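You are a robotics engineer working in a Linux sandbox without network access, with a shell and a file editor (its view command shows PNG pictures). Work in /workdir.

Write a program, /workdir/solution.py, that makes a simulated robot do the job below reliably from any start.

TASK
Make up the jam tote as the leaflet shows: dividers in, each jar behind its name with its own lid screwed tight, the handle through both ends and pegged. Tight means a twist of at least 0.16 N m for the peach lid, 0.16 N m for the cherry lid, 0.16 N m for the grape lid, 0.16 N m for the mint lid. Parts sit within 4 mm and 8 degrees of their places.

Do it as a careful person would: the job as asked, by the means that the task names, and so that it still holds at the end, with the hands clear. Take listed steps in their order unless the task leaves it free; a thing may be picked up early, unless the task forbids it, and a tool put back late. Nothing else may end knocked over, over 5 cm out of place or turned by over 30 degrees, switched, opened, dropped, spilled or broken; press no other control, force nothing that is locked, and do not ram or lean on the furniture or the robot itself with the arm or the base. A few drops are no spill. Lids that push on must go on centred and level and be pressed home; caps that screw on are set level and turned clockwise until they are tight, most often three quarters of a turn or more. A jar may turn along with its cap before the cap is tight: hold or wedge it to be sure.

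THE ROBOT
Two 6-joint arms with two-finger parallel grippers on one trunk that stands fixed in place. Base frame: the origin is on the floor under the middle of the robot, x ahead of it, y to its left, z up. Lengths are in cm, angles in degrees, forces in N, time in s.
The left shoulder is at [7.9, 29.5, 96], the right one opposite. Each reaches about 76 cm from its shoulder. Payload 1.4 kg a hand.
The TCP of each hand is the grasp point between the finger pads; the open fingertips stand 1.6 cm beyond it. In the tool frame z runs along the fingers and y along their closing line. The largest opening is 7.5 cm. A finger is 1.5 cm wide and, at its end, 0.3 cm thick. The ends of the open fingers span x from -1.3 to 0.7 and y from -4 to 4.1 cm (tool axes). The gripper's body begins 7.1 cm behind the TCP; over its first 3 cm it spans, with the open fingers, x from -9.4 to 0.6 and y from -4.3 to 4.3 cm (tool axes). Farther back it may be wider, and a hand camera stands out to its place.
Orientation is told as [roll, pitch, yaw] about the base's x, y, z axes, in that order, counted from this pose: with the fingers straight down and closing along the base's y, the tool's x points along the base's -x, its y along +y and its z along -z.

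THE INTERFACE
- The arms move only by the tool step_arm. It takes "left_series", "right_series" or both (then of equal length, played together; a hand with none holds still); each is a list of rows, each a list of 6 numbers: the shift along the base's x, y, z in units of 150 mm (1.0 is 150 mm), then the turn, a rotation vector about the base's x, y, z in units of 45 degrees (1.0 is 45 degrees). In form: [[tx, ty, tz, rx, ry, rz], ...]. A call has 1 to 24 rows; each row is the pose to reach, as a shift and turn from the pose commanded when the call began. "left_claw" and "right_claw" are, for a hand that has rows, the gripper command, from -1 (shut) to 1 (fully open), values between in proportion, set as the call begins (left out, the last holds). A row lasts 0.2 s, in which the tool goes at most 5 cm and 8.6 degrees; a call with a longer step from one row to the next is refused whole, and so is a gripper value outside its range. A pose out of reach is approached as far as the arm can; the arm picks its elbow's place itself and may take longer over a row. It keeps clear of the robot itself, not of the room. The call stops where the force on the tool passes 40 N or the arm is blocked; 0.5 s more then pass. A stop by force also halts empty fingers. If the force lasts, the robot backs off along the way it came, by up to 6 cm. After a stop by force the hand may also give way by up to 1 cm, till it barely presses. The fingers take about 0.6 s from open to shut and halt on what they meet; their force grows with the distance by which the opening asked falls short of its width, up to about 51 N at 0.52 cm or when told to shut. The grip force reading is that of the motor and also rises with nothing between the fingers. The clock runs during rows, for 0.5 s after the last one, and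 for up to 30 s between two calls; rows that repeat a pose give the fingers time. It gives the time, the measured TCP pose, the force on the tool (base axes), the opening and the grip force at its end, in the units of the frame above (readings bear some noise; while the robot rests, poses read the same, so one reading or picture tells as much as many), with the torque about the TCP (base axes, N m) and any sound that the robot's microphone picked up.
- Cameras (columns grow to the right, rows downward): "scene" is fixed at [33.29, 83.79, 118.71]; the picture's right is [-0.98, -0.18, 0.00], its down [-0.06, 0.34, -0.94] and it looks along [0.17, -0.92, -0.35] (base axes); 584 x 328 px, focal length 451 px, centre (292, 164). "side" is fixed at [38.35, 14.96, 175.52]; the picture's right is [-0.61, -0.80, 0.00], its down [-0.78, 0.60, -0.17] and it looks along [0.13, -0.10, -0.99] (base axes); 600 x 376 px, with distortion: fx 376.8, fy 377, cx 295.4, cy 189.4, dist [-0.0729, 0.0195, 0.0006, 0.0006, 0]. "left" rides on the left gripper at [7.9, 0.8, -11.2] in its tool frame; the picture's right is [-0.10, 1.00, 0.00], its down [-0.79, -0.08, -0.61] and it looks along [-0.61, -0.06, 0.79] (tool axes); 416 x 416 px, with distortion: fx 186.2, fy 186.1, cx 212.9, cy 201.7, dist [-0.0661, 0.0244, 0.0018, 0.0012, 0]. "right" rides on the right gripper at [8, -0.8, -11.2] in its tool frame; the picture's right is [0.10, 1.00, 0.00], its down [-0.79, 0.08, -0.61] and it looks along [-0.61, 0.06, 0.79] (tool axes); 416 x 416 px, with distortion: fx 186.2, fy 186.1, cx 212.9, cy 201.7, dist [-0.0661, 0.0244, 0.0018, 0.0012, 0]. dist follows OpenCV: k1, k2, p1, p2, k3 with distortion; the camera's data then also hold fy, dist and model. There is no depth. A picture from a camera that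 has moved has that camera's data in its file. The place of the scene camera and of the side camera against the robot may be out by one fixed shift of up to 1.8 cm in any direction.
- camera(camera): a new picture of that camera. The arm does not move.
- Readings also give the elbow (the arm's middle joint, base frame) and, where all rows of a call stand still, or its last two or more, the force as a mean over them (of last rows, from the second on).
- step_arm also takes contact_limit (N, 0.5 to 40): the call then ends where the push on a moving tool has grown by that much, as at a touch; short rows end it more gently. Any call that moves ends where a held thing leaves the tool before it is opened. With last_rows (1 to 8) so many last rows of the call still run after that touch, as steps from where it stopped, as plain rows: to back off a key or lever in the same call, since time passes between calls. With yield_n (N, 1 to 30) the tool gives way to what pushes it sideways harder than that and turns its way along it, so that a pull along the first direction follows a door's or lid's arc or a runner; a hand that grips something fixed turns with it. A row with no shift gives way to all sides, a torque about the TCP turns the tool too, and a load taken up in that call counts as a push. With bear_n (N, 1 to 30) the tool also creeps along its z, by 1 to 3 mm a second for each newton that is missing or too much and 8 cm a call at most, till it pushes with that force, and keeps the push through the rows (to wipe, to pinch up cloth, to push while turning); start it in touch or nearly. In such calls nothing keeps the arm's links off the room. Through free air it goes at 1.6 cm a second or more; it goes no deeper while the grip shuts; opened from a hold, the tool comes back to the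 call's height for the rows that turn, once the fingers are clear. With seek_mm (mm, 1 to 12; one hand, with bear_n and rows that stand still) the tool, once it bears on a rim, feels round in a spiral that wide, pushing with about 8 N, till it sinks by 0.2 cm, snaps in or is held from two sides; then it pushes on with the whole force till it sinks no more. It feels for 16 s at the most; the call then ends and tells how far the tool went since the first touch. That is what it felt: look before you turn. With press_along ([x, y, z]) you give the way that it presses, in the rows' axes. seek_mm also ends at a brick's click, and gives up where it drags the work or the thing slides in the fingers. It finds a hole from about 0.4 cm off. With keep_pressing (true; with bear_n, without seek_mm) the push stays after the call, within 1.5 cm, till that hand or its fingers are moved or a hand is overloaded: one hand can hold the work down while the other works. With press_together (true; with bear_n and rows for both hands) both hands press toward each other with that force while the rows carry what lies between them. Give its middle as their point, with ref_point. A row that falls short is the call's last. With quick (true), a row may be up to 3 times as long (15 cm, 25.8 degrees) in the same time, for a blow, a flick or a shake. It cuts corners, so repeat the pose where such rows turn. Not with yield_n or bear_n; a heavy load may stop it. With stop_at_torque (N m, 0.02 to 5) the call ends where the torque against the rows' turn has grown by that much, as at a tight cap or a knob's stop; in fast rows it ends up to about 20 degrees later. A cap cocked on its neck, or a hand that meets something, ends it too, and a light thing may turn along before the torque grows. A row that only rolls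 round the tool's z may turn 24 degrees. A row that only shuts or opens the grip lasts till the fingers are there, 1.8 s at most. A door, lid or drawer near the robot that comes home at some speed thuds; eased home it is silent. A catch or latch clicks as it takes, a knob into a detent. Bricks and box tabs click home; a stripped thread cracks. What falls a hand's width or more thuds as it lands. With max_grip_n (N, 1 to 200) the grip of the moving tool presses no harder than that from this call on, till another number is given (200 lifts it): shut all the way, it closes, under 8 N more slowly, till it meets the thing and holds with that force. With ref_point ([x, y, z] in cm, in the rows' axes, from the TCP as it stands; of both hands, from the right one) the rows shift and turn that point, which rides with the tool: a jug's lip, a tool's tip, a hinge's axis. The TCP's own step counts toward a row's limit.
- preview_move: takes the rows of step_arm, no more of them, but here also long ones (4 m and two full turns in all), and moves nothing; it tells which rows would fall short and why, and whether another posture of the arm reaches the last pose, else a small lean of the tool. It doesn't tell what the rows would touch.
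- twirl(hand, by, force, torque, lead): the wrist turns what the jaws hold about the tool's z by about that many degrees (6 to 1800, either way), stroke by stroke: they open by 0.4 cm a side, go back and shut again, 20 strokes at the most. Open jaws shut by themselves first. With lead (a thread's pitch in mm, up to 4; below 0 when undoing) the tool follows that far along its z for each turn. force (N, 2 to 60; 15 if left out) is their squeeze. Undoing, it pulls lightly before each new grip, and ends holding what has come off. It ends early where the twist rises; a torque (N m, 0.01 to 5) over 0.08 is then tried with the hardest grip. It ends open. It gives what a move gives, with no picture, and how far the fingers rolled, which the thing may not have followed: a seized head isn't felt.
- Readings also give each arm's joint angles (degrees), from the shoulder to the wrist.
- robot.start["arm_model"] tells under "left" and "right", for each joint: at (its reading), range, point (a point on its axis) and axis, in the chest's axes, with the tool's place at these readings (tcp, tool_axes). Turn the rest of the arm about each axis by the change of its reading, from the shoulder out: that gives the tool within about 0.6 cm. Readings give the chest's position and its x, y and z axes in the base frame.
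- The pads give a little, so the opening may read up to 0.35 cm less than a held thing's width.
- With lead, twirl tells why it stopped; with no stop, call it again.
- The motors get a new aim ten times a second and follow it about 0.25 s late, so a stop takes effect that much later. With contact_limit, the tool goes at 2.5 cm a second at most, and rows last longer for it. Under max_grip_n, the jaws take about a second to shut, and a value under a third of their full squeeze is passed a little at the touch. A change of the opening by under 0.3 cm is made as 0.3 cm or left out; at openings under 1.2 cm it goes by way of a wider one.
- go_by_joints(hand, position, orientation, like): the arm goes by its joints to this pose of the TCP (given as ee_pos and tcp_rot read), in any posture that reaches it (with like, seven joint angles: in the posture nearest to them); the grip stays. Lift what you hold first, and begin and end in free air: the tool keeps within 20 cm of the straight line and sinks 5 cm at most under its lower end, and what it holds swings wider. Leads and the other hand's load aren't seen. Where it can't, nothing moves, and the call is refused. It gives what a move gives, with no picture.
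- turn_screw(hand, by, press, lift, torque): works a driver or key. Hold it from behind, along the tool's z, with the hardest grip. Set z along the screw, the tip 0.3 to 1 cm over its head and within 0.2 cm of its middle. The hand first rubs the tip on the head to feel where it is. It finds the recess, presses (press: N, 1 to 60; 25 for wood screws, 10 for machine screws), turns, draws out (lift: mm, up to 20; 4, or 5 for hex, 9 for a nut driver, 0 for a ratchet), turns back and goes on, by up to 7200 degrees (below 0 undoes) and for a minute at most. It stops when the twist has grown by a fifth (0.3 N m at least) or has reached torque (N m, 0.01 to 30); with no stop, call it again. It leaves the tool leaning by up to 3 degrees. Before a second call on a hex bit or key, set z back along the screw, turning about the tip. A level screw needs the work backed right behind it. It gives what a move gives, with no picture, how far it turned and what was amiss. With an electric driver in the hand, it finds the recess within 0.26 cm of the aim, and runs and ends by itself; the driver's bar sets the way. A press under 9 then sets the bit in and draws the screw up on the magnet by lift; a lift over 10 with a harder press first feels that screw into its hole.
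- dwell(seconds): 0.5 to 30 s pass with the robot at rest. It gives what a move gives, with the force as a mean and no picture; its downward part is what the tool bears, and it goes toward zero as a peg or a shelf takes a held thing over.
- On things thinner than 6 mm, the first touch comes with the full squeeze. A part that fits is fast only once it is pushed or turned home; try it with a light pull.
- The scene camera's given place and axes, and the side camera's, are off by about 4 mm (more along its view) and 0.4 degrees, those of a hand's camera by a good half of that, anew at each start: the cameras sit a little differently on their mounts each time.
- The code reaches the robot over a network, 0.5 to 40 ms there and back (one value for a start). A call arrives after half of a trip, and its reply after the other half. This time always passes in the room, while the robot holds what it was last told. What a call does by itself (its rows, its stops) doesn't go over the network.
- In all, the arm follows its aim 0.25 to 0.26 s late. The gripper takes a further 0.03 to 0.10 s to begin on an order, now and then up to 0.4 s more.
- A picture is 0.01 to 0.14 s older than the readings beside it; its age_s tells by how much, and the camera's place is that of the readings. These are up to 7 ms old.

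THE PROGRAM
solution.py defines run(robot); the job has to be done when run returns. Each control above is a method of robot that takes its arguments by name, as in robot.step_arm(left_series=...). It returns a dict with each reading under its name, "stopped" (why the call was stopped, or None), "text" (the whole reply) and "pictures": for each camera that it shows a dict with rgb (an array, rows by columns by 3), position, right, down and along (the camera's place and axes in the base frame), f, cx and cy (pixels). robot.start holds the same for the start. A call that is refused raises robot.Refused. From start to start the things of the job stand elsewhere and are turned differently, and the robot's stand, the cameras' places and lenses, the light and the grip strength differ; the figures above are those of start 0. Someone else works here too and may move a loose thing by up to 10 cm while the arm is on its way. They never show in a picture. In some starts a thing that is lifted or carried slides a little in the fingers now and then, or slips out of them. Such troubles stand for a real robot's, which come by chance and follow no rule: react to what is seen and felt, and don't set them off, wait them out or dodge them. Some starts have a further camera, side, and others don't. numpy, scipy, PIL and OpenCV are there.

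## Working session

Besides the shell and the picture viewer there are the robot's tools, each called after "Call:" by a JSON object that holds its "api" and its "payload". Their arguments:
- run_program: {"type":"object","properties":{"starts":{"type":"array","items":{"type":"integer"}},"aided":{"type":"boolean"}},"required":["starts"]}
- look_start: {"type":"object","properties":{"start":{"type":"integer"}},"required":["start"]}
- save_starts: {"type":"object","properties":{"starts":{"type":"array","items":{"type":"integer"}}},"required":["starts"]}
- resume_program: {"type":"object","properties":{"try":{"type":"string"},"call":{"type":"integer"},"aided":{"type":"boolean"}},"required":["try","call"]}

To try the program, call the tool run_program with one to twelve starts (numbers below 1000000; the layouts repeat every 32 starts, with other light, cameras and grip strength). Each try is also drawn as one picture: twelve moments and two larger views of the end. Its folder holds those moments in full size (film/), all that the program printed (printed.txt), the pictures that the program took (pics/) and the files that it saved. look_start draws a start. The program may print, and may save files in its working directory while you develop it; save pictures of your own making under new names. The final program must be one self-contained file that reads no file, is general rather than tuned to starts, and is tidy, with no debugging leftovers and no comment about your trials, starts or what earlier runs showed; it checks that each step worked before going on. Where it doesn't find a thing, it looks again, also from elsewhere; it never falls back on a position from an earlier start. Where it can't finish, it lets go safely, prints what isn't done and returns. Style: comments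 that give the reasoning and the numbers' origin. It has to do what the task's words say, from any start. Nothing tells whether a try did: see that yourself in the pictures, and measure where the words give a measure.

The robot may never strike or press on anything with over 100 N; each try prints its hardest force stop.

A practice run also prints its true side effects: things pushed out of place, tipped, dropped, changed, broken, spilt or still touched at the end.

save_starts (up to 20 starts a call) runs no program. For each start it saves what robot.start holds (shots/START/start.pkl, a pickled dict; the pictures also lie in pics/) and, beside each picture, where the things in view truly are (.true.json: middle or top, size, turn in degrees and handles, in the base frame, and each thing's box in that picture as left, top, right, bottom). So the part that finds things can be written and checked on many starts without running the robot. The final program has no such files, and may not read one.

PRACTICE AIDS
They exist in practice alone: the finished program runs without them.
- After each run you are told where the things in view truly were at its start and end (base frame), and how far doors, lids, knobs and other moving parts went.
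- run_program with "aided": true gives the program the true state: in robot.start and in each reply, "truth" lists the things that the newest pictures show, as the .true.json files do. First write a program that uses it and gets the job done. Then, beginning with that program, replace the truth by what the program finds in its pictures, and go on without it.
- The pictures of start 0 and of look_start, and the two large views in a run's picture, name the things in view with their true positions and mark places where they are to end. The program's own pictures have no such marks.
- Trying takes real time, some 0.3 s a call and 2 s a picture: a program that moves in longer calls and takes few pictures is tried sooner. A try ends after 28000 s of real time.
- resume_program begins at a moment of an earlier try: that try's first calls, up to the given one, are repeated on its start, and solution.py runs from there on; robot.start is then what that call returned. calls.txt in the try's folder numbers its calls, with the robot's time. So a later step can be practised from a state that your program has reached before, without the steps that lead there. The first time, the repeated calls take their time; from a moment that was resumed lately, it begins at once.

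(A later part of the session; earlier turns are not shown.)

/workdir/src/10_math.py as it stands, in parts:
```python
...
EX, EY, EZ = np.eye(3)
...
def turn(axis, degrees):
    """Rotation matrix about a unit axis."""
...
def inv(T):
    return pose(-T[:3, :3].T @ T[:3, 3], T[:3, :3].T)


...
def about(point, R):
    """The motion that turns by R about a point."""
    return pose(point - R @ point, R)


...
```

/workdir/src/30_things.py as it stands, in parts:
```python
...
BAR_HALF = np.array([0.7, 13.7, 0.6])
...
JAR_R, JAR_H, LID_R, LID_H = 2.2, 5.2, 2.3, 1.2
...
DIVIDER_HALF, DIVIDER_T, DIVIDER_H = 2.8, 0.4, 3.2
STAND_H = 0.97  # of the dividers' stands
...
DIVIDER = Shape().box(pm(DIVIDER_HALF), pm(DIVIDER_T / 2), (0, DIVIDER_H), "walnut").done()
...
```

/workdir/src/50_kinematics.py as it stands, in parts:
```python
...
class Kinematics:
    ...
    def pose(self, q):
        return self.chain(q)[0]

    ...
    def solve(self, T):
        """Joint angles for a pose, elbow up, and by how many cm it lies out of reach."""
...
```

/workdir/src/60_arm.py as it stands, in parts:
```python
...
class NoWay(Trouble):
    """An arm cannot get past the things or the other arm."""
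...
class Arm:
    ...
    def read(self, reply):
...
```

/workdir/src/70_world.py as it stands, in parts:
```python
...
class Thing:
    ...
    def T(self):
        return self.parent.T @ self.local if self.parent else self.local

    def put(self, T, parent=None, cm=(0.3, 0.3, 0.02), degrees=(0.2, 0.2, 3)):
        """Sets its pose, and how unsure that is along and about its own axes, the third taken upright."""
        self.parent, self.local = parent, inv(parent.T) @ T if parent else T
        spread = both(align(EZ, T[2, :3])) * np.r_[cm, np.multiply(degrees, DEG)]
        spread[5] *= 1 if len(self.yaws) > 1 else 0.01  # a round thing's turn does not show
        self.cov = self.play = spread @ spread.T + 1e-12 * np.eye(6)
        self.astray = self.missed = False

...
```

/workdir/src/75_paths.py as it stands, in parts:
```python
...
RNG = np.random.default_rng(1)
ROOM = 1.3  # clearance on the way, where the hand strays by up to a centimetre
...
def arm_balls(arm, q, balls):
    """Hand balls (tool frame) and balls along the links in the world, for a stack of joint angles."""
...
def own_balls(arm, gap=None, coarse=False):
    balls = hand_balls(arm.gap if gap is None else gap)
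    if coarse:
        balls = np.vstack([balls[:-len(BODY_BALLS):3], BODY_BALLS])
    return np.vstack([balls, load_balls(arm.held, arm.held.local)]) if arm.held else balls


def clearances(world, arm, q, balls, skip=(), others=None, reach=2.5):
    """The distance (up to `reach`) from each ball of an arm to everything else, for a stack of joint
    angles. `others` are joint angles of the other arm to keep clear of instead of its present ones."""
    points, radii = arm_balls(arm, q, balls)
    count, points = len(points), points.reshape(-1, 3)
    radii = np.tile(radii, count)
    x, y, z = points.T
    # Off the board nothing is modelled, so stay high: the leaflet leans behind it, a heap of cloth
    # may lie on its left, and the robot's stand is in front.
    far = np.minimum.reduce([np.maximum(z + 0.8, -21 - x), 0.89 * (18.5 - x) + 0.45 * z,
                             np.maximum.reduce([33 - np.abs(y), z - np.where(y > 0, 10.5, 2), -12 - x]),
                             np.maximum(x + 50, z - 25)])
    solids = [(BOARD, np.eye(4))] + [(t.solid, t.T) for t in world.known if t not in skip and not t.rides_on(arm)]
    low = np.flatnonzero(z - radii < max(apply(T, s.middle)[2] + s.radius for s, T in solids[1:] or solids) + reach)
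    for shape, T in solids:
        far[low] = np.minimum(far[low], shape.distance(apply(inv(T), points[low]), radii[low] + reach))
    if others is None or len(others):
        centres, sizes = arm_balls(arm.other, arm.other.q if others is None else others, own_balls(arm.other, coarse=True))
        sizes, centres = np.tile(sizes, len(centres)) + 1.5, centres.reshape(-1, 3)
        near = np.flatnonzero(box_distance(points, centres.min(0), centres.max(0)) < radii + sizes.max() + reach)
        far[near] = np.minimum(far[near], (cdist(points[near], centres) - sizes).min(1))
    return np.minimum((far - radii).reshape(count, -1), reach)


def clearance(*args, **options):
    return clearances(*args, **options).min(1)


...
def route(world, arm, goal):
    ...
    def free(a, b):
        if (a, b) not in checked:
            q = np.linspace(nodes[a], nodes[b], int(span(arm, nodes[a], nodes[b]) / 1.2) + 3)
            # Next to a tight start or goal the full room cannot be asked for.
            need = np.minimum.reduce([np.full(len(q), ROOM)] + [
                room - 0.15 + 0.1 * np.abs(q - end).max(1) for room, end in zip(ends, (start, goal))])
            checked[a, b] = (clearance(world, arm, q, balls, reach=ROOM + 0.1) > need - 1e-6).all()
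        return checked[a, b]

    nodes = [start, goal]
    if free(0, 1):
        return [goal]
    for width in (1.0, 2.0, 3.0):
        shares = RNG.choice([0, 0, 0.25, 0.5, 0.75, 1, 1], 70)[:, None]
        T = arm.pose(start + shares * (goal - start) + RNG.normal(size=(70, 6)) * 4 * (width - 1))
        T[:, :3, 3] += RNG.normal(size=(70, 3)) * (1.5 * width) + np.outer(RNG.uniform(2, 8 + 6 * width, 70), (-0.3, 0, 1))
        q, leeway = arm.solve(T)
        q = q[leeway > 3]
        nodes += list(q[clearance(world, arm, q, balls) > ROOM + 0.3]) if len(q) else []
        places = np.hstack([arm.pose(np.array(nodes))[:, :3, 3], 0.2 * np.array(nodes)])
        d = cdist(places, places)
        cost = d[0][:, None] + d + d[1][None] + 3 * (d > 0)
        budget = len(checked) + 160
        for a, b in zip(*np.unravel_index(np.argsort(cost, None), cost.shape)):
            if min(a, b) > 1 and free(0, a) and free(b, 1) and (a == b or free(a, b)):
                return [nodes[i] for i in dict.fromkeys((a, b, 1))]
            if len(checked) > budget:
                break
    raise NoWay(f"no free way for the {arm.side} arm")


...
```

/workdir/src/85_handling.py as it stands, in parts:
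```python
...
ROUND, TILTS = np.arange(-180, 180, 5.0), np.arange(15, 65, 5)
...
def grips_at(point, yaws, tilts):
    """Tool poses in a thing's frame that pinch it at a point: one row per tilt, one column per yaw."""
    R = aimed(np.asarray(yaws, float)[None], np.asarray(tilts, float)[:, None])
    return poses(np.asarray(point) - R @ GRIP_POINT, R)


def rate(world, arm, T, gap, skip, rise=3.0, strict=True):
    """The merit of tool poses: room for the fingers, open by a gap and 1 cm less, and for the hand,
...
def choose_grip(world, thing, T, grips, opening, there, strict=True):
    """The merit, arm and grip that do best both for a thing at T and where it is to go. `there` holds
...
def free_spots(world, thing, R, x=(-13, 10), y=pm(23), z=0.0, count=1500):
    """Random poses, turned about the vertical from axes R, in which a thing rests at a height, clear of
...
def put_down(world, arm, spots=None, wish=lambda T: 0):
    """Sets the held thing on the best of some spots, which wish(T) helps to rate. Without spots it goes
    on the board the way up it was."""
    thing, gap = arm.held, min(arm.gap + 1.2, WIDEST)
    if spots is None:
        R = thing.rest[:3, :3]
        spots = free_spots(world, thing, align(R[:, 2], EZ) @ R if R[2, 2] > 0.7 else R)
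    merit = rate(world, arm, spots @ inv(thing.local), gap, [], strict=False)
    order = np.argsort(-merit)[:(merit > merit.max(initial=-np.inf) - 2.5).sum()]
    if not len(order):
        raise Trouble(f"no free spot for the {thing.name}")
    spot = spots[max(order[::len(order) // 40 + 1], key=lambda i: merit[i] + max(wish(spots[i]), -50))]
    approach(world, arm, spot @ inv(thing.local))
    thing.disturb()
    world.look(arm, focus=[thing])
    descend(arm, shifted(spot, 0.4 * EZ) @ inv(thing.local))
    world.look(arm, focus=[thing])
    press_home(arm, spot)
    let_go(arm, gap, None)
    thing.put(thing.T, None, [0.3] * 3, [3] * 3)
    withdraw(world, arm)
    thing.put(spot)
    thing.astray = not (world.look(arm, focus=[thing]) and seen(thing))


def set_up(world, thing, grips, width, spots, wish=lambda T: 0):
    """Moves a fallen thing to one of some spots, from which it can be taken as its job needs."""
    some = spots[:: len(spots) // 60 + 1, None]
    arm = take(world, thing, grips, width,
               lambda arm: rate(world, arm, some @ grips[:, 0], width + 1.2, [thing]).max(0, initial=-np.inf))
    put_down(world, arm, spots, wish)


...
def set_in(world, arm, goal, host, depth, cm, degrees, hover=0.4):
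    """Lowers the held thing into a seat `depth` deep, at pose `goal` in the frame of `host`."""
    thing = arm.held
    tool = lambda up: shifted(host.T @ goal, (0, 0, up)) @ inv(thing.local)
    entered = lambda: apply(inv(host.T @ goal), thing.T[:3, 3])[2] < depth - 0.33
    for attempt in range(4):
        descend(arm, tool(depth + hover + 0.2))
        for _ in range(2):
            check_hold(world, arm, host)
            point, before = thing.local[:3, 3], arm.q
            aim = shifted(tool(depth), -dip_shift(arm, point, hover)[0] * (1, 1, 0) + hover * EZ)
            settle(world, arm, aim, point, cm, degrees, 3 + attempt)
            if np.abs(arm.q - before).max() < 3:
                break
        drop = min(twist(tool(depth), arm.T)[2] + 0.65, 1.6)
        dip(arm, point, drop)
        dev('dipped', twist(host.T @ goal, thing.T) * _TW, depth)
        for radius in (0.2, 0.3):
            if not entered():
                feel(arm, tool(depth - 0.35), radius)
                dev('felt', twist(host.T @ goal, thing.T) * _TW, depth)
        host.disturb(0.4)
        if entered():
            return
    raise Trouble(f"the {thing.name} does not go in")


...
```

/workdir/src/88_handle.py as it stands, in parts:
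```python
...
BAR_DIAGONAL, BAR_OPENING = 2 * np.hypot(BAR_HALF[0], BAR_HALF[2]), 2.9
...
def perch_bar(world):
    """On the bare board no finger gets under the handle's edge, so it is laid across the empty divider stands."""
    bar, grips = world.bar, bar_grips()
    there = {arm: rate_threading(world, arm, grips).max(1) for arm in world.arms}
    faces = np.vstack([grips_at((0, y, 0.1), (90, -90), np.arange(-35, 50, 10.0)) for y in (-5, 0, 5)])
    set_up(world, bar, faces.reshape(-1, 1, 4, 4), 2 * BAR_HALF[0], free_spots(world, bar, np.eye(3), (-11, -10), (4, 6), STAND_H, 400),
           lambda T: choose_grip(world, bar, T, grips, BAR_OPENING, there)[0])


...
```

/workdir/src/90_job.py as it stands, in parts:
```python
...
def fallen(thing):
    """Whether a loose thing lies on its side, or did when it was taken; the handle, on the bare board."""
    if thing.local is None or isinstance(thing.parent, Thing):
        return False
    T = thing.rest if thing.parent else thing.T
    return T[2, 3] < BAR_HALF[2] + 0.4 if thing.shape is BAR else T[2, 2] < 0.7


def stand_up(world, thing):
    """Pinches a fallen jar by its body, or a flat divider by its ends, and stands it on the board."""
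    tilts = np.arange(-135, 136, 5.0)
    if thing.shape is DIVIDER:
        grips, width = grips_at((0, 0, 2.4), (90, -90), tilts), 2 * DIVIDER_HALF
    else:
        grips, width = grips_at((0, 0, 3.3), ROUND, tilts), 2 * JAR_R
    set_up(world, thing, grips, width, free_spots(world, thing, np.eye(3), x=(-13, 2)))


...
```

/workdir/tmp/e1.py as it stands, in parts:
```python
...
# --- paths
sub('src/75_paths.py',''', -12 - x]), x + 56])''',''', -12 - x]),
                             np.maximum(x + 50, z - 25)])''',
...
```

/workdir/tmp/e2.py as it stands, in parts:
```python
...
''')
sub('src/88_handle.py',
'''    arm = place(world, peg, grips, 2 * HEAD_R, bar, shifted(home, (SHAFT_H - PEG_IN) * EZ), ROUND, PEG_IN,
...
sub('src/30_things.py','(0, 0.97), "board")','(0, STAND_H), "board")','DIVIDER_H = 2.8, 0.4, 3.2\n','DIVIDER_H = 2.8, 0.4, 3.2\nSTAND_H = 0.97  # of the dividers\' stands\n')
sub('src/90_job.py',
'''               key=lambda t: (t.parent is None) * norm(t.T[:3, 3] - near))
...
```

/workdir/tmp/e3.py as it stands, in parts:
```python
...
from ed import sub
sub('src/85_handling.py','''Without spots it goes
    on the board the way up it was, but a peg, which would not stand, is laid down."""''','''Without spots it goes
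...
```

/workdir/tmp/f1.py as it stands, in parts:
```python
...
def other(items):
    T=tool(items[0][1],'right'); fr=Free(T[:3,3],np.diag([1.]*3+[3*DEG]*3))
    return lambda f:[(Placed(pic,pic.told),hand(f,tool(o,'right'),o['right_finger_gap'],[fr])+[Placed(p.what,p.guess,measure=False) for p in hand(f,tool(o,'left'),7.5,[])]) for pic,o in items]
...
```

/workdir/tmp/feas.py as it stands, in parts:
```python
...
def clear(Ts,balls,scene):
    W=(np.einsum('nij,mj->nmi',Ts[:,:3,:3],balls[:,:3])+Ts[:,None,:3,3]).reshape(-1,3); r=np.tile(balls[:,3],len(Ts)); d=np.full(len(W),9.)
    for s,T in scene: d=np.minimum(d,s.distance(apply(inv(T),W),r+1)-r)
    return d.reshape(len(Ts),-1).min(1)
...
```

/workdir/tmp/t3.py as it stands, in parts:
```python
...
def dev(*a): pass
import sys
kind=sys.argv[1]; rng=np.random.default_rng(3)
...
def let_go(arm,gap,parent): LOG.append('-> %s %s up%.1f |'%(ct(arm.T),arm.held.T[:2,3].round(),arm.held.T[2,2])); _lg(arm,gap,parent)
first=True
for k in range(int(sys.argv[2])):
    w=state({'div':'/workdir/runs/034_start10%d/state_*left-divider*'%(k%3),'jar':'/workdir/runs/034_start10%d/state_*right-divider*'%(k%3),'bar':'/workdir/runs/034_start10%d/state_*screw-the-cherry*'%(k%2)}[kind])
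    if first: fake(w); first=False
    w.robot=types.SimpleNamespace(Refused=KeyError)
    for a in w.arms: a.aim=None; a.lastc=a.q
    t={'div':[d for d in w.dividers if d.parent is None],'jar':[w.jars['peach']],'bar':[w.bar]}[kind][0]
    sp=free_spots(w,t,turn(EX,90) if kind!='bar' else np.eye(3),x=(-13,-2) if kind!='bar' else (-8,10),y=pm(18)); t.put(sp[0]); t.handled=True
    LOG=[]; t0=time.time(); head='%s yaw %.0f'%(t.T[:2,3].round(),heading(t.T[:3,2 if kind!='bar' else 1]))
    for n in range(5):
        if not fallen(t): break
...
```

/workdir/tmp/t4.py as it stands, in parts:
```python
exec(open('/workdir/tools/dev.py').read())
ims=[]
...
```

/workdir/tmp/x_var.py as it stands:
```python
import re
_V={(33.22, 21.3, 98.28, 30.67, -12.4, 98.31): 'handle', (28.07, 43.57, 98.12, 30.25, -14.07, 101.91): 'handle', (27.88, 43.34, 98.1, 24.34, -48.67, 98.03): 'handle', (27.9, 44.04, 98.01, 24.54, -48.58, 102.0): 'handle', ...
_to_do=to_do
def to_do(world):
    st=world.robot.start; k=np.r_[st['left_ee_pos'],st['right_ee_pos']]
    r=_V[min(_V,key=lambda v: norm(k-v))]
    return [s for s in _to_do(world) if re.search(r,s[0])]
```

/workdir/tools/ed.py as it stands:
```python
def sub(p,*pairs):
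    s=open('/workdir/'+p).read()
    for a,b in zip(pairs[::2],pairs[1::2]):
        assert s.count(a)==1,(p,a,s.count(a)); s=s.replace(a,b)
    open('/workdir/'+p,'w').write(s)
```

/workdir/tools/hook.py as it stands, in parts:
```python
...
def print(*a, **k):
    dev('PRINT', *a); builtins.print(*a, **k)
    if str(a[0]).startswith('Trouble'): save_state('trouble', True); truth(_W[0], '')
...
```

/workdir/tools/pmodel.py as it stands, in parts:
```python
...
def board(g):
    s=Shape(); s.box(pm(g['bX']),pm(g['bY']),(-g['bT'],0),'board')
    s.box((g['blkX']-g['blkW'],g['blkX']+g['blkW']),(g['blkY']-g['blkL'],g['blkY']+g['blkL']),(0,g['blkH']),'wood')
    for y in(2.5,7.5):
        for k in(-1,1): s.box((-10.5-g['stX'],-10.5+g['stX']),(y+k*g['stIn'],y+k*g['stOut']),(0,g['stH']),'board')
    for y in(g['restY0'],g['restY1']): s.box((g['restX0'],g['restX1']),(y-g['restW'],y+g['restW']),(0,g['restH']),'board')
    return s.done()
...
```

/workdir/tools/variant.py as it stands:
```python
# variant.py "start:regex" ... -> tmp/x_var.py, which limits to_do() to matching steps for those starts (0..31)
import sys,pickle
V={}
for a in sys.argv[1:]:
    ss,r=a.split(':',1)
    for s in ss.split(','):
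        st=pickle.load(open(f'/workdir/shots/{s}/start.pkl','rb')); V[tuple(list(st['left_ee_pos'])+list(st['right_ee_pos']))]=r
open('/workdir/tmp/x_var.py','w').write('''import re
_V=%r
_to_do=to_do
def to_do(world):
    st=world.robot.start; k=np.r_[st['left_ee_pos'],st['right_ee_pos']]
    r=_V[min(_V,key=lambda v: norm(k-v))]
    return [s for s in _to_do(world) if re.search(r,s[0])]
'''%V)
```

View /workdir/tmp/a.png

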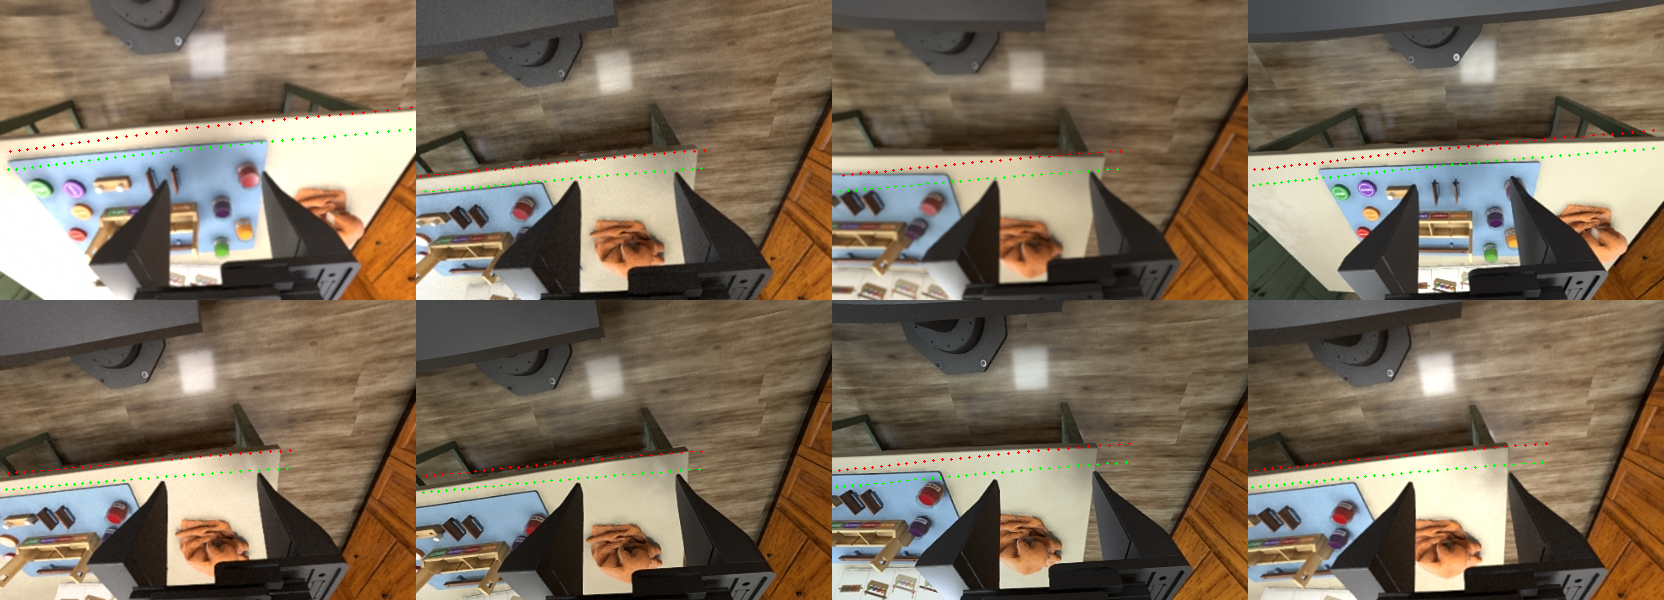

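```bash
cd /workdir; cat > tmp/e4.py <<'E'
import sys; sys.path.insert(0,'/workdir/tools')
from ed import sub
sub('src/75_paths.py','-21 - x)','-22 - x)','''    # Off the board nothing is modelled, so stay high: the leaflet leans behind it, a heap of cloth
    # may lie on its left, and the robot's stand is in front.''','''    # The table ends 4 cm before the board. Off the board nothing else is modelled, so stay high: the
    # leaflet leans behind it, a heap of cloth may lie on its left, and the robot's stand is in front.''')
sub('src/85_handling.py','rate(world, arm, spots @ inv(thing.local), gap','rate(world, arm, pose(0.2 * EZ) @ spots @ inv(thing.local), gap',
'''    some = spots[:: len(spots) // 60 + 1, None]
''','''    some = spots[::len(spots) // 100 + 1, None]
''')
sub('src/90_job.py','''    tilts = np.arange(-135, 136, 5.0)
    if thing.shape is DIVIDER:
        grips, width = grips_at((0, 0, 2.4), (90, -90), tilts), 2 * DIVIDER_HALF
    else:
        grips, width = grips_at((0, 0, 3.3), ROUND, tilts), 2 * JAR_R
    set_up(world, thing, grips, width, free_spots(world, thing, np.eye(3), x=(-13, 2)))
''','''    tilts, spots = np.arange(-135, 136, 5.0), free_spots(world, thing, np.eye(3), x=(-14, 2))
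    if thing.shape is not DIVIDER:
        return set_up(world, thing, grips_at((0, 0, 3.3), ROUND, tilts), 2 * JAR_R, spots)
    # Either long edge may be its top.
    grips, flip = grips_at((0, 0, 2.3), (90, -90), tilts), about(DIVIDER.middle, turn(EX, 180))
    set_up(world, thing, np.hstack([grips, flip @ grips]), 2 * DIVIDER_HALF, np.vstack([spots, spots @ flip]))
    if thing.T[2, 2] < 0:
        thing.put(thing.T @ flip)
''','''else T[2, 2] < 0.7''','''else abs(T[2, 2]) < 0.7''')
E
python3 tmp/e4.py; sed -i 's/^import sys$/import sys\ndip=lambda *a: None/' tmp/t3.py; export OMP_NUM_THREADS=1; (timeout 500 python3 tmp/t3.py div 14 > tmp/o1.txt 2>&1 &  timeout 500 python3 tmp/t3.py bar 8 > tmp/o2.txt 2>&1; wait); tail -14 tmp/o1.txt | cut -c1-260; tail -12 tmp/o2.txt | cut -c1-260
```

```text
[-12.  14.] yaw 15 True 2s l c15 t60 -> c69 t30 [-13.  19.] up-1.0 |
[-7. 16.] yaw -173 True 2s l c7 t60 -> c69 t30 [-13.  16.] up1.0 |
[-7. 11.] yaw 145 False 5s er is out of reach er is out of reach er is out of reach er is out of reach er is out of reach
[-8. 12.] yaw 144 True 8s l c-36 t20 -> c7 t20 [-10.  16.] up0.0 |  to be moved first r c7 t85 -> c88 t5 [ -3. -23.] up1.0 |
[-11.  11.] yaw 124 True 2s l c34 t0 -> c9 t90 [-14.  -7.] up-1.0 |
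[-13.  13.] yaw -22 True 2s r c-22 t85 -> c-112 t5 [-14. -17.] up-1.0 |
[-11.  14.] yaw -164 True 4s l c106 t0 -> c159 t0 [-11.  15.] up0.0 |  to be moved first r c-7 t85 -> c-42 t5 [-14.  -2.] up1.0 |
[-10.  11.] yaw 110 True 2s l c124 t0 -> c5 t90 [-14.  -5.] up-1.0 |
[-10.  14.] yaw 21 True 2s r c21 t60 -> c-61 t30 [-14. -19.] up-1.0 |
[-11.  12.] yaw 147 True 8s l c57 t0 -> c180 t0 [-11.  14.] up0.0 |  to be moved first l c80 t0 -> c142 t0 [-11.  13.] up0.0 |  to be moved first l c27 t0 -> c167 t0 [-12.  13.] up0.0 |  to be moved first l c133 t0 -> c-3 t90 [-13.  -7.] up-1.0 |
[-12.  15.] yaw -72 True 8s l c-86 t0 -> c-167 t0 [-13.  15.] up-0.0 |  to be moved first r c13 t85 -> c-75 t5 [-12. -19.] up-1.0 |
[-11.  11.] yaw 107 True 5s l c17 t0 -> c174 t0 [-11.  14.] up0.0 |  to be moved first r c-15 t85 -> c-99 t5 [-11. -18.] up1.0 |
[-9. 11.] yaw 81 True 5s l c-9 t0 -> c-135 t0 [-10.  16.] up0.0 |  to be moved first r c13 t85 -> c-44 t5 [-14.   3.] up1.0 |
[-10.  12.] yaw -14 True 2s l c-14 t60 -> c68 t30 [-11.  18.] up-1.0 |
[ -1. -18.] yaw 9 False 59s r c9 t35  for the right arm  for the right arm  for the right arm  for the right arm  for the right arm
[ 1. 16.] yaw -164 True 13s l c16 t45 -> c-67 t45 [-11.   6.] up1.0 | r c52 t44
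[-7. 14.] yaw 3 True 3s r c3 t45 -> c111 t45 [-10.   6.] up1.0 | r c57 t47
[-2. 17.] yaw 35 True 9s l c35 t35 -> c-6 t35 [-10.  19.] up1.0 |  to be moved first l c-6 t35 -> c-68 t35 [-10.   5.] up1.0 | r c44 t43
[ 1. 15.] yaw -12 True 15s l c-12 t45 -> c-12 t45 [-11.  19.] up1.0 |  to be moved first l c-12 t45 -> c49 t45 [-11.   5.] up1.0 | r c-6 t47 no free way for the right arm
[  4. -14.] yaw 47 True 4s r c47 t35 -> c110 t35 [-10.   6.] up1.0 | r c56 t47
[ 2. 16.] yaw 149 True 16s l c-31 t25 -> c54 t25 [-11.   6.] up1.0 | r c5 t49 no free way for the right arm
[ -8. -18.] yaw 13 True 5s r c-167 t5 -> c113 t5 [-10.   6.] up1.0 | r c45 t43
```

```bash
cd /workdir; cat > tmp/t3b.py <<'E'
s=open('/workdir/tmp/t3.py').read()
s=s.replace("first=True","""first=True
_r=route
def route(world,arm,goal):
    try: return _r(world,arm,goal)
    except NoWay:
        b=own_balls(arm,coarse=True); q=np.linspace(arm.q,goal,9)
        print('NOWAY',arm.q.round(),goal.round(),arm.T[:3,3].round(),arm.pose(goal)[:3,3].round(),clearance(world,arm,q,b).round(1),clearance(world,arm,q,b,others=[]).round(1),arm.other.T[:3,3].round())
        c=clearances(world,arm,goal,b)[0]; print('  goal worst',arm_balls(arm,goal,b)[0][0][c.argmin()]); raise
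""").replace('range(5)','range(2)')
exec(s)
E
OMP_NUM_THREADS=1 timeout 500 python3 tmp/t3b.py bar 5 2>&1 | cut -c1-330 | tail -14
```

```text
  goal worst [-5.03 12.01  2.97]
NOWAY [  9. -58. 102.  10.  -2.  -2.] [ 35. -61.  99.  17. -12. -16.] [ -6. -19.   3.] [-14.   1.   6.] [ 1.5  0.6 -0.6 -1.7 -1.3 -1.  -0.6 -0.2  1.6] [ 1.5  0.6 -0.6 -1.7 -1.3 -1.  -0.6 -0.2  1.6] [-21.  36.  26.]
  goal worst [-4.85 11.71  4.47]
NOWAY [  9. -58. 102.  10.  -2.  -2.] [ 35. -61.  99.  17. -12. -16.] [ -6. -19.   3.] [-14.   1.   6.] [ 1.5  0.6 -0.6 -1.7 -1.3 -1.  -0.6 -0.2  1.6] [ 1.5  0.6 -0.6 -1.7 -1.3 -1.  -0.6 -0.2  1.6] [-21.  36.  26.]
  goal worst [-4.85 11.71  4.47]
[ -1. -18.] yaw 9 False 25s r c9 t35  for the right arm  for the right arm
[-7. 17.] yaw -158 True 7s l c22 t15 -> c50 t15 [-11.   6.] up1.0 | r c-10 t44
[6. 9.] yaw -94 False 1s le is out of reach le is out of reach
[8. 5.] yaw 108 False 1s le is out of reach le is out of reach
NOWAY [ 48. -63. 134. -32.  22. -37.] [ 51. -42.  80.  83.  45.  73.] [-19.  -5.   4.] [-24.  -9.   5.] [ 1.6 -1.  -4.6 -7.  -8.  -7.3 -4.9 -0.9  2.5] [ 1.6 -1.  -4.6 -7.  -8.  -7.3 -4.9 -0.9  2.5] [-21.  36.  26.]
  goal worst [-22.84  -9.22   3.83]
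NOWAY [ 48. -63. 134. -32.  22. -37.] [ 51. -42.  80.  83.  45.  73.] [-19.  -5.   4.] [-24.  -9.   5.] [ 1.6 -1.  -4.6 -7.  -8.  -7.3 -4.9 -0.9  2.5] [ 1.6 -1.  -4.6 -7.  -8.  -7.3 -4.9 -0.9  2.5] [-21.  36.  26.]
  goal worst [-22.84  -9.22   3.83]
[-6. 13.] yaw -178 True 17s r c2 t45 -> c56 t45 [-11.   6.] up1.0 | r c18 t54 no free way for the right arm
```

```bash
cd /workdir; cat > tmp/e5.py <<'E'
s=open('/workdir/src/75_paths.py').read()
i=s.index('    nodes = [start, goal]\n'); j=s.index('    raise NoWay(f"no free way')
s=s[:i]+'''    nodes = [start, goal]
    if free(0, 1):
        return [goal]
    for low, high, scatter in ((2, 9, 1), (4, 15, 1.5), (10, 18, 0.5), (8, 26, 3), (16, 26, 1)):  # ever higher
        shares = RNG.choice([0, 0, 0.25, 0.5, 0.75, 1, 1], 70)[:, None]
        T = arm.pose(start + shares * (goal - start) + RNG.normal(size=(70, 6)) * 4 * max(scatter - 1, 0))
        T[:, :3, 3] += RNG.normal(size=(70, 3)) * 1.5 * scatter + np.outer(RNG.uniform(low, high, 70), (-0.3, 0, 1))
        q, leeway = arm.solve(T)
        nodes[2:] = q[(leeway > 3) & (clearance(world, arm, q, balls) > ROOM + 0.3)]
        checked.clear()
        places = np.hstack([arm.pose(np.array(nodes))[:, :3, 3], 0.2 * np.array(nodes)])
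        d = cdist(places, places)
        cost = d[0][:, None] + d + d[1][None] + 3 * (d > 0)
        for a, b in zip(*np.unravel_index(np.argsort(cost, None), cost.shape)):
            if min(a, b) > 1 and free(0, a) and free(b, 1) and (a == b or free(a, b)):
                return [nodes[i] for i in dict.fromkeys((a, b, 1))]
            if len(checked) > 160:
                break
'''+s[j:]
open('/workdir/src/75_paths.py','w').write(s)
E
python3 tmp/e5.py; OMP_NUM_THREADS=1 timeout 500 python3 tmp/t3.py bar 6 2>&1 | cut -c1-250 | tail -8; python3 tools/variant.py "0,10:divider|mint|peach" "1,3:divider|mint|grape" "9:divider|stand|jar" "14:divider|stand"; python3 tools/build.py tools/hook.py tmp/x_lid.py tmp/x_var.py
```

```text
[ -1. -18.] yaw 9 False 12s r c9 t35 -> c51 t35 [-11.   6.] up1.0 | r c-9 t44 -> c-81 t44 [-12. -18.] up1.0 | the handle had to be moved first
[ 2. 15.] yaw 149 True 12s l c-31 t35 -> c-68 t35 [-10.   6.] up1.0 | r c58 t47
[-2. 15.] yaw -16 False 8s l c-16 t35 -> c50 t35 [-11.   6.] up1.0 | r c-5 t47 -> c-76 t47 [-12. -15.] up1.0 | the handle had to be moved first
[-7. 17.] yaw -165 True 9s l c15 t15 -> c-69 t15 [-10.   5.] up1.0 | r c50 t44
[6. 6.] yaw 96 False 2s le is out of reach le is out of reach le is out of reach le is out of reach le is out of reach
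[-7. 15.] yaw 29 True 10s l c29 t25 -> c-67 t25 [-10.   5.] up1.0 | r c46 t43
```

```bash
cd /workdir; cat > tmp/e6.py <<'E'
import sys; sys.path.insert(0,'/workdir/tools')
from ed import sub
sub('src/85_handling.py','def set_up(world, thing, grips, width, spots, wish=lambda T: 0):','def set_up(world, thing, grips, width, spots):','''    put_down(world, arm, spots, wish)
''','''    put_down(world, arm, spots)
''')
sub('src/88_handle.py','''    set_up(world, bar, faces.reshape(-1, 1, 4, 4), 2 * BAR_HALF[0], free_spots(world, bar, np.eye(3), (-11, -10), (4, 6), STAND_H, 400),
           lambda T: choose_grip(world, bar, T, grips, BAR_OPENING, there)[0])
''','''    spots = free_spots(world, bar, np.eye(3), (-11, -10), (4, 6), STAND_H)[:40]
    onward = np.array([choose_grip(world, bar, T, grips, BAR_OPENING, there)[0] for T in spots])
    set_up(world, bar, faces.reshape(-1, 1, 4, 4), 2 * BAR_HALF[0], spots[onward >= onward.max(initial=-np.inf) - 2.5])
''')
E
python3 tmp/e6.py; OMP_NUM_THREADS=1 timeout 500 python3 tmp/t3.py bar 3 2>&1 | cut -c1-250 | tail -8; python3 tools/build.py tools/hook.py tmp/x_lid.py tmp/x_var.py
```

```text
[ -1. -18.] yaw 9 True 6s r c9 t35 -> c111 t35 [-10.   6.] up1.0 | r c50 t44
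[-7. 18.] yaw 28 True 9s l c28 t15 -> c-66 t15 [-10.   5.] up1.0 | r c39 t42
[ -3. -17.] yaw 174 False 18s r c-6 t45 -> c51 t45 [-11.   6.] up1.0 | r c2 t49 -> c-74 t49 [-12. -13.] up1.0 | the handle had to be moved first
```

Call:
{"api": "run_program", "payload": {"starts": [0,10,1,3,9,14], "aided": true}}

```text
start 0: the program ran to its end; ended at 793 s after 480 calls; force stops 0; side effects: none; picture: runs/038_start0/film.png
truly, at the start (base frame, cm): divider middle [45.5, 13.5, 76.4], turned -90.0 degrees; divider middle [45.5, 8.5, 76.4], turned -90.0 degrees; peach jam jar middle [61.0, 28.5, 77.4], turned -90.0 degrees; cherry jam jar middle [45.0, 28.5, 77.4], turned -90.0 degrees; grape jam jar middle [53.0, 23.0, 77.4], turned -90.0 degrees; mint jam jar middle [67.5, 22.5, 77.4], turned -90.0 degrees; handle bar middle [67.5, 2.0, 76.6], turned -90.0 degrees; handle peg middle [45.5, 2.2, 76.6], turned -90.0 degrees; handle peg middle [45.5, -2.2, 76.6], turned -90.0 degrees; peach lid middle [53.0, -11.0, 75.4], turned -90.0 degrees; cherry lid middle [61.0, -16.5, 75.4], turned -90.0 degrees; grape lid middle [46.4, -9.5, 75.4], turned -173.0 degrees; mint lid middle [45.5, -16.8, 75.4], turned -90.0 degrees; wooden tote middle [56.0, 6.0, 81.1], turned -90.0 degrees; prep board middle [56.0, 6.0, 75.4], turned -90.0 degrees; orange t-shirt middle [61.1, 49.3, 77.2], its own corners (two of the hem, then the upper outer ends) [[61.6, 41.4, 74.1], [60.7, 48.6, 74.1], [70.9, 54.2, 74.1], [53.4, 43.8, 74.1]], the middle of its top edge [63.3, 57.7, 74.5], 21% lying open
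truly, at the end (base frame, cm): divider middle [55.9, 11.6, 77.0], turned -90.0 degrees; divider middle [56.0, 1.1, 77.0], turned -90.0 degrees; peach jam jar middle [56.1, 14.5, 78.0], turned 58.0 degrees; cherry jam jar middle [45.0, 28.5, 77.4], turned -90.0 degrees; grape jam jar middle [53.0, 23.0, 77.4], turned -90.0 degrees; mint jam jar middle [56.0, -1.4, 78.0], turned 17.0 degrees; handle bar middle [67.5, 2.0, 76.6], turned -90.0 degrees; handle peg middle [45.5, 2.2, 76.6], turned -90.0 degrees; handle peg middle [45.5, -2.2, 76.6], turned -90.0 degrees; peach lid middle [56.1, 14.5, 80.3], turned 179.0 degrees; cherry lid middle [61.0, -16.5, 75.4], turned -90.0 degrees; grape lid middle [46.4, -9.5, 75.4], turned -173.0 degrees; mint lid middle [56.0, -1.4, 80.3], turned 135.0 degrees; orange t-shirt middle [61.1, 49.3, 77.2], its own corners (two of the hem, then the upper outer ends) [[61.6, 41.4, 74.1], [60.7, 48.6, 74.1], [70.9, 54.2, 74.1], [53.4, 43.8, 74.1]], the middle of its top edge [63.3, 57.7, 74.5], 21% lying open; wooden tote middle [55.9, 6.4, 81.1], turned -90.0 degrees; prep board middle [56.0, 6.0, 75.4], turned -90.0 degrees
The tote is made up.

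start 10: the program ran to its end; ended at 851 s after 527 calls; force stops 0; side effects: none; picture: runs/038_start10/film.png
truly, at the start (base frame, cm): divider middle [45.5, -1.5, 76.4], turned -90.0 degrees; divider middle [45.5, -6.5, 76.4], turned -90.0 degrees; peach jam jar middle [61.0, 13.5, 77.4], turned -90.0 degrees; cherry jam jar middle [43.1, 15.3, 77.4], turned 81.0 degrees; grape jam jar middle [53.0, 8.0, 77.4], turned -90.0 degrees; mint jam jar middle [67.5, 7.5, 77.4], turned -90.0 degrees; handle bar middle [67.5, -13.0, 76.6], turned -90.0 degrees; handle peg middle [45.5, -12.8, 76.6], turned -90.0 degrees; handle peg middle [45.5, -17.2, 76.6], turned -90.0 degrees; peach lid middle [53.0, -26.0, 75.4], turned -90.0 degrees; cherry lid middle [61.0, -31.5, 75.4], turned -90.0 degrees; grape lid middle [44.5, -24.0, 75.4], turned -90.0 degrees; mint lid middle [45.5, -31.8, 75.4], turned -90.0 degrees; wooden tote middle [56.0, -9.0, 81.1], turned -90.0 degrees; prep board middle [56.0, -9.0, 75.4], turned -90.0 degrees; orange t-shirt middle [61.1, 34.3, 77.2], its own corners (two of the hem, then the upper outer ends) [[61.6, 26.4, 74.1], [60.7, 33.6, 74.1], [70.9, 39.2, 74.1], [53.4, 28.8, 74.1]], the middle of its top edge [63.3, 42.7, 74.5], 21% lying open
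truly, at the end (base frame, cm): divider middle [55.7, -3.6, 77.0], turned -92.0 degrees; divider middle [55.5, -14.1, 77.0], turned -92.0 degrees; peach jam jar middle [55.7, -1.0, 78.0], turned 69.0 degrees; cherry jam jar middle [43.1, 15.3, 77.4], turned 81.0 degrees; grape jam jar middle [53.0, 8.0, 77.4], turned -90.0 degrees; mint jam jar middle [55.1, -16.8, 78.0], turned 128.0 degrees; handle bar middle [67.5, -13.0, 76.6], turned -90.0 degrees; handle peg middle [45.5, -12.8, 76.6], turned -90.0 degrees; handle peg middle [45.5, -17.2, 76.6], turned -90.0 degrees; peach lid middle [55.7, -1.0, 80.3], turned -169.0 degrees; cherry lid middle [61.0, -31.5, 75.4], turned -90.0 degrees; grape lid middle [44.5, -24.0, 75.4], turned -90.0 degrees; mint lid middle [55.1, -16.8, 80.3], turned -140.0 degrees; orange t-shirt middle [61.1, 34.3, 77.2], its own corners (two of the hem, then the upper outer ends) [[61.6, 26.4, 74.1], [60.7, 33.6, 74.1], [70.9, 39.2, 74.1], [53.4, 28.8, 74.1]], the middle of its top edge [63.3, 42.7, 74.5], 21% lying open; wooden tote middle [55.6, -8.9, 81.1], turned -92.0 degrees; prep board middle [56.0, -9.0, 75.4], turned -90.0 degrees
Trouble (put the mint jar behind its name): the mint jar was moved
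The tote is made up.

start 1: the program ran to its end; ended at 311 s after 174 calls; force stops 0; side effects: w jam mint lid is still touched; picture: runs/038_start1/film.png
truly, at the start (base frame, cm): divider middle [45.5, 3.5, 76.4], turned -90.0 degrees; divider middle [45.5, -1.5, 76.4], turned -90.0 degrees; peach jam jar middle [61.0, 18.5, 77.4], turned -90.0 degrees; cherry jam jar middle [43.7, 17.3, 77.4], turned -106.0 degrees; grape jam jar middle [53.0, 13.0, 77.4], turned -90.0 degrees; mint jam jar middle [67.5, 12.5, 77.4], turned -90.0 degrees; handle bar middle [67.5, -8.0, 76.6], turned -90.0 degrees; handle peg middle [45.5, -7.8, 76.6], turned -90.0 degrees; handle peg middle [45.5, -12.2, 76.6], turned -90.0 degrees; peach lid middle [53.0, -21.0, 75.4], turned -90.0 degrees; cherry lid middle [61.0, -26.5, 75.4], turned -90.0 degrees; grape lid middle [44.5, -19.0, 75.4], turned -90.0 degrees; mint lid middle [45.5, -26.8, 75.4], turned -90.0 degrees; wooden tote middle [56.0, -4.0, 81.1], turned -90.0 degrees; prep board middle [56.0, -4.0, 75.4], turned -90.0 degrees; orange t-shirt middle [61.1, 39.3, 77.2], its own corners (two of the hem, then the upper outer ends) [[61.6, 31.4, 74.1], [60.7, 38.6, 74.1], [70.9, 44.2, 74.1], [53.4, 33.8, 74.1]], the middle of its top edge [63.3, 47.7, 74.5], 21% lying open
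truly, at the end (base frame, cm): divider middle [56.7, 1.9, 77.7], turned -89.0 degrees; divider middle [56.8, -8.6, 77.7], turned -88.0 degrees; peach jam jar middle [61.0, 18.6, 77.4], turned -90.0 degrees; cherry jam jar middle [43.7, 17.4, 77.4], turned -106.0 degrees; grape jam jar middle [57.1, -5.8, 78.7], turned -111.0 degrees; mint jam jar middle [57.1, -11.2, 78.7], turned -124.0 degrees; handle bar middle [67.5, -7.9, 76.6], turned -90.0 degrees; handle peg middle [45.5, -7.7, 76.6], turned -90.0 degrees; handle peg middle [45.5, -12.1, 76.6], turned -90.0 degrees; peach lid middle [53.0, -20.9, 75.4], turned -90.0 degrees; cherry lid middle [61.0, -26.4, 75.4], turned -90.0 degrees; grape lid middle [44.5, -18.9, 75.4], turned -90.0 degrees; mint lid middle [58.6, -12.8, 87.6], turned 4.0 degrees; wooden tote middle [57.7, -3.3, 81.7], turned -89.0 degrees; prep board middle [56.0, -3.9, 75.4], turned -90.0 degrees; jam tote leaflet middle [87.9, -4.5, 87.3], turned -84.0 degrees
Trouble (set the mint lid on): the tote was moved
Trouble (set the mint lid on): the left arm was stopped: out of reach
Trouble (set the mint lid on): the left arm was stopped: out of reach
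Trouble (set the mint lid on): the left arm was stopped: out of reach
Trouble (set the mint lid on): the left arm was stopped: out of reach
Trouble (set the mint lid on): the left arm was stopped: out of reach
Trouble (clearing the left hand): the left arm was stopped: out of reach
Trouble (clearing the right hand): the left arm was stopped: out of reach
Not done: set the mint lid on; screw the mint lid tight; set the grape lid on; screw the grape lid tight

start 3: the program ran to its end; ended at 1214 s after 743 calls; force stops 0; side effects: none; picture: runs/038_start3/film.png
truly, at the start (base frame, cm): divider middle [45.5, 13.5, 76.4], turned -90.0 degrees; divider middle [45.5, 8.5, 76.4], turned -90.0 degrees; peach jam jar middle [61.0, 28.5, 77.4], turned -90.0 degrees; cherry jam jar middle [44.5, 27.1, 77.4], turned 159.0 degrees; grape jam jar middle [53.0, 23.0, 77.4], turned -90.0 degrees; mint jam jar middle [67.5, 22.5, 77.4], turned -90.0 degrees; handle bar middle [67.5, 2.0, 76.6], turned -90.0 degrees; handle peg middle [45.5, 2.2, 76.6], turned -90.0 degrees; handle peg middle [45.5, -2.2, 76.6], turned -90.0 degrees; peach lid middle [53.0, -11.0, 75.4], turned -90.0 degrees; cherry lid middle [61.0, -16.5, 75.4], turned -90.0 degrees; grape lid middle [44.5, -9.0, 75.4], turned -90.0 degrees; mint lid middle [45.5, -16.8, 75.4], turned -90.0 degrees; wooden tote middle [56.0, 6.0, 81.1], turned -90.0 degrees; prep board middle [56.0, 6.0, 75.4], turned -90.0 degrees
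truly, at the end (base frame, cm): divider middle [62.2, 10.8, 77.0], turned -112.0 degrees; divider middle [58.5, 1.0, 77.0], turned -111.0 degrees; peach jam jar middle [61.0, 28.5, 77.4], turned -90.0 degrees; cherry jam jar middle [44.5, 27.1, 77.4], turned 159.0 degrees; grape jam jar middle [59.2, 3.6, 78.0], turned 60.0 degrees; mint jam jar middle [57.3, -1.4, 78.0], turned 25.0 degrees; handle bar middle [67.8, 1.9, 76.6], turned -92.0 degrees; handle peg middle [45.5, 2.2, 76.6], turned -90.0 degrees; handle peg middle [45.5, -2.2, 76.6], turned -90.0 degrees; peach lid middle [53.0, -11.0, 75.4], turned -90.0 degrees; cherry lid middle [61.0, -16.5, 75.4], turned -90.0 degrees; grape lid middle [59.2, 3.6, 80.3], turned 166.0 degrees; mint lid middle [57.3, -1.4, 80.3], turned 112.0 degrees; orange t-shirt middle [61.1, 49.3, 77.2], its own corners (two of the hem, then the upper outer ends) [[61.5, 41.4, 74.1], [60.7, 48.6, 74.1], [70.9, 54.2, 74.1], [53.4, 43.8, 74.1]], the middle of its top edge [63.3, 57.7, 74.5], 21% lying open; prep board middle [56.0, 6.0, 75.4], turned -90.0 degrees; wooden tote middle [60.3, 5.9, 81.1], turned -111.0 degrees
Trouble (screw the mint lid tight): the mint lid does not show on its jar
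Trouble (screw the mint lid tight): the mint lid does not show on its jar
The tote is made up.

start 9: the program ran to its end; ended at 517 s after 254 calls; force stops 0; side effects: none; picture: runs/038_start9/film.png
truly, at the start (base frame, cm): divider middle [45.5, 3.5, 76.4], turned -90.0 degrees; divider middle [45.5, -1.5, 76.4], turned -90.0 degrees; peach jam jar middle [61.0, 18.5, 77.4], turned -90.0 degrees; cherry jam jar middle [45.0, 18.5, 77.4], turned -90.0 degrees; grape jam jar middle [53.0, 13.0, 77.4], turned -90.0 degrees; mint jam jar middle [67.5, 12.5, 77.4], turned -90.0 degrees; handle bar middle [67.5, -8.0, 76.6], turned -90.0 degrees; handle peg middle [48.7, -7.1, 75.4], turned -91.0 degrees; handle peg middle [47.2, -12.3, 76.6], turned -26.0 degrees; peach lid middle [53.0, -21.0, 75.4], turned -90.0 degrees; cherry lid middle [60.2, -24.7, 75.4], turned -170.0 degrees; grape lid middle [44.5, -19.0, 75.4], turned -90.0 degrees; mint lid middle [45.5, -26.8, 75.4], turned -90.0 degrees; orange t-shirt middle [61.1, 39.3, 77.2], its own corners (two of the hem, then the upper outer ends) [[61.6, 31.4, 74.1], [60.7, 38.6, 74.1], [70.9, 44.2, 74.1], [53.4, 33.8, 74.1]], the middle of its top edge [63.3, 47.7, 74.5], 21% lying open
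truly, at the end (base frame, cm): divider middle [54.8, 0.9, 77.0], turned -87.0 degrees; divider middle [55.5, -9.6, 77.0], turned -86.0 degrees; peach jam jar middle [54.7, 3.5, 78.0], turned -124.0 degrees; cherry jam jar middle [55.0, -1.7, 78.0], turned -80.0 degrees; grape jam jar middle [55.2, -7.0, 78.0], turned -109.0 degrees; mint jam jar middle [55.5, -12.0, 78.0], turned -120.0 degrees; handle bar middle [66.7, -8.3, 76.6], turned -88.0 degrees; handle peg middle [47.9, -8.0, 75.5], turned -89.0 degrees; handle peg middle [48.1, -13.2, 75.5], turned -89.0 degrees; peach lid middle [52.7, -21.7, 75.4], turned -88.0 degrees; cherry lid middle [60.0, -25.2, 75.4], turned -168.0 degrees; grape lid middle [44.1, -20.0, 75.4], turned -88.0 degrees; mint lid middle [45.4, -27.8, 75.4], turned -88.0 degrees; orange t-shirt middle [61.1, 39.3, 77.2], its own corners (two of the hem, then the upper outer ends) [[61.6, 31.4, 74.1], [60.7, 38.6, 74.1], [70.9, 44.2, 74.1], [53.4, 33.8, 74.1]], the middle of its top edge [63.3, 47.7, 74.5], 21% lying open; wooden tote middle [55.1, -4.3, 81.1], turned -86.0 degrees; prep board middle [55.1, -4.7, 75.4], turned -88.0 degrees
The tote is made up.

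start 14: the program ran to its end; ended at 124 s after 71 calls; force stops 0; side effects: none; picture: runs/038_start14/film.png
truly, at the start (base frame, cm): divider middle [45.5, 8.5, 76.4], turned -90.0 degrees; divider middle [45.5, 3.5, 76.4], turned -90.0 degrees; peach jam jar middle [61.0, 23.5, 77.4], turned -90.0 degrees; cherry jam jar middle [45.0, 23.5, 77.4], turned -90.0 degrees; grape jam jar middle [53.0, 18.0, 77.4], turned -90.0 degrees; mint jam jar middle [67.5, 17.5, 77.4], turned -90.0 degrees; handle bar middle [67.5, -3.0, 76.6], turned -90.0 degrees; handle peg middle [47.0, -1.2, 76.6], turned 118.0 degrees; handle peg middle [45.5, -7.2, 76.6], turned -90.0 degrees; peach lid middle [53.0, -16.0, 75.4], turned -90.0 degrees; cherry lid middle [61.0, -21.5, 75.4], turned -90.0 degrees; grape lid middle [45.6, -15.3, 75.4], turned -70.0 degrees; mint lid middle [45.5, -21.8, 75.4], turned -90.0 degrees; orange t-shirt middle [61.1, 44.3, 77.2], its own corners (two of the hem, then the upper outer ends) [[61.6, 36.4, 74.1], [60.7, 43.6, 74.1], [70.9, 49.2, 74.1], [53.4, 38.8, 74.1]], the middle of its top edge [63.3, 52.7, 74.5], 21% lying open
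truly, at the end (base frame, cm): divider middle [55.8, 6.8, 77.0], turned -90.0 degrees; divider middle [55.9, -3.8, 77.0], turned -90.0 degrees; peach jam jar middle [61.0, 23.5, 77.4], turned -90.0 degrees; cherry jam jar middle [45.0, 23.5, 77.4], turned -90.0 degrees; grape jam jar middle [53.0, 18.0, 77.4], turned -90.0 degrees; mint jam jar middle [67.5, 17.5, 77.4], turned -90.0 degrees; handle bar middle [67.5, -3.0, 76.6], turned -90.0 degrees; handle peg middle [47.0, -1.1, 76.6], turned 118.0 degrees; handle peg middle [45.5, -7.2, 76.6], turned -90.0 degrees; peach lid middle [53.0, -16.0, 75.4], turned -90.0 degrees; cherry lid middle [61.0, -21.5, 75.4], turned -90.0 degrees; grape lid middle [45.6, -15.3, 75.4], turned -70.0 degrees; mint lid middle [45.5, -21.8, 75.4], turned -90.0 degrees; orange t-shirt middle [61.1, 44.3, 77.2], its own corners (two of the hem, then the upper outer ends) [[61.6, 36.4, 74.1], [60.7, 43.6, 74.1], [70.9, 49.2, 74.1], [53.4, 38.8, 74.1]], the middle of its top edge [63.3, 52.7, 74.5], 21% lying open
The tote is made up.
```

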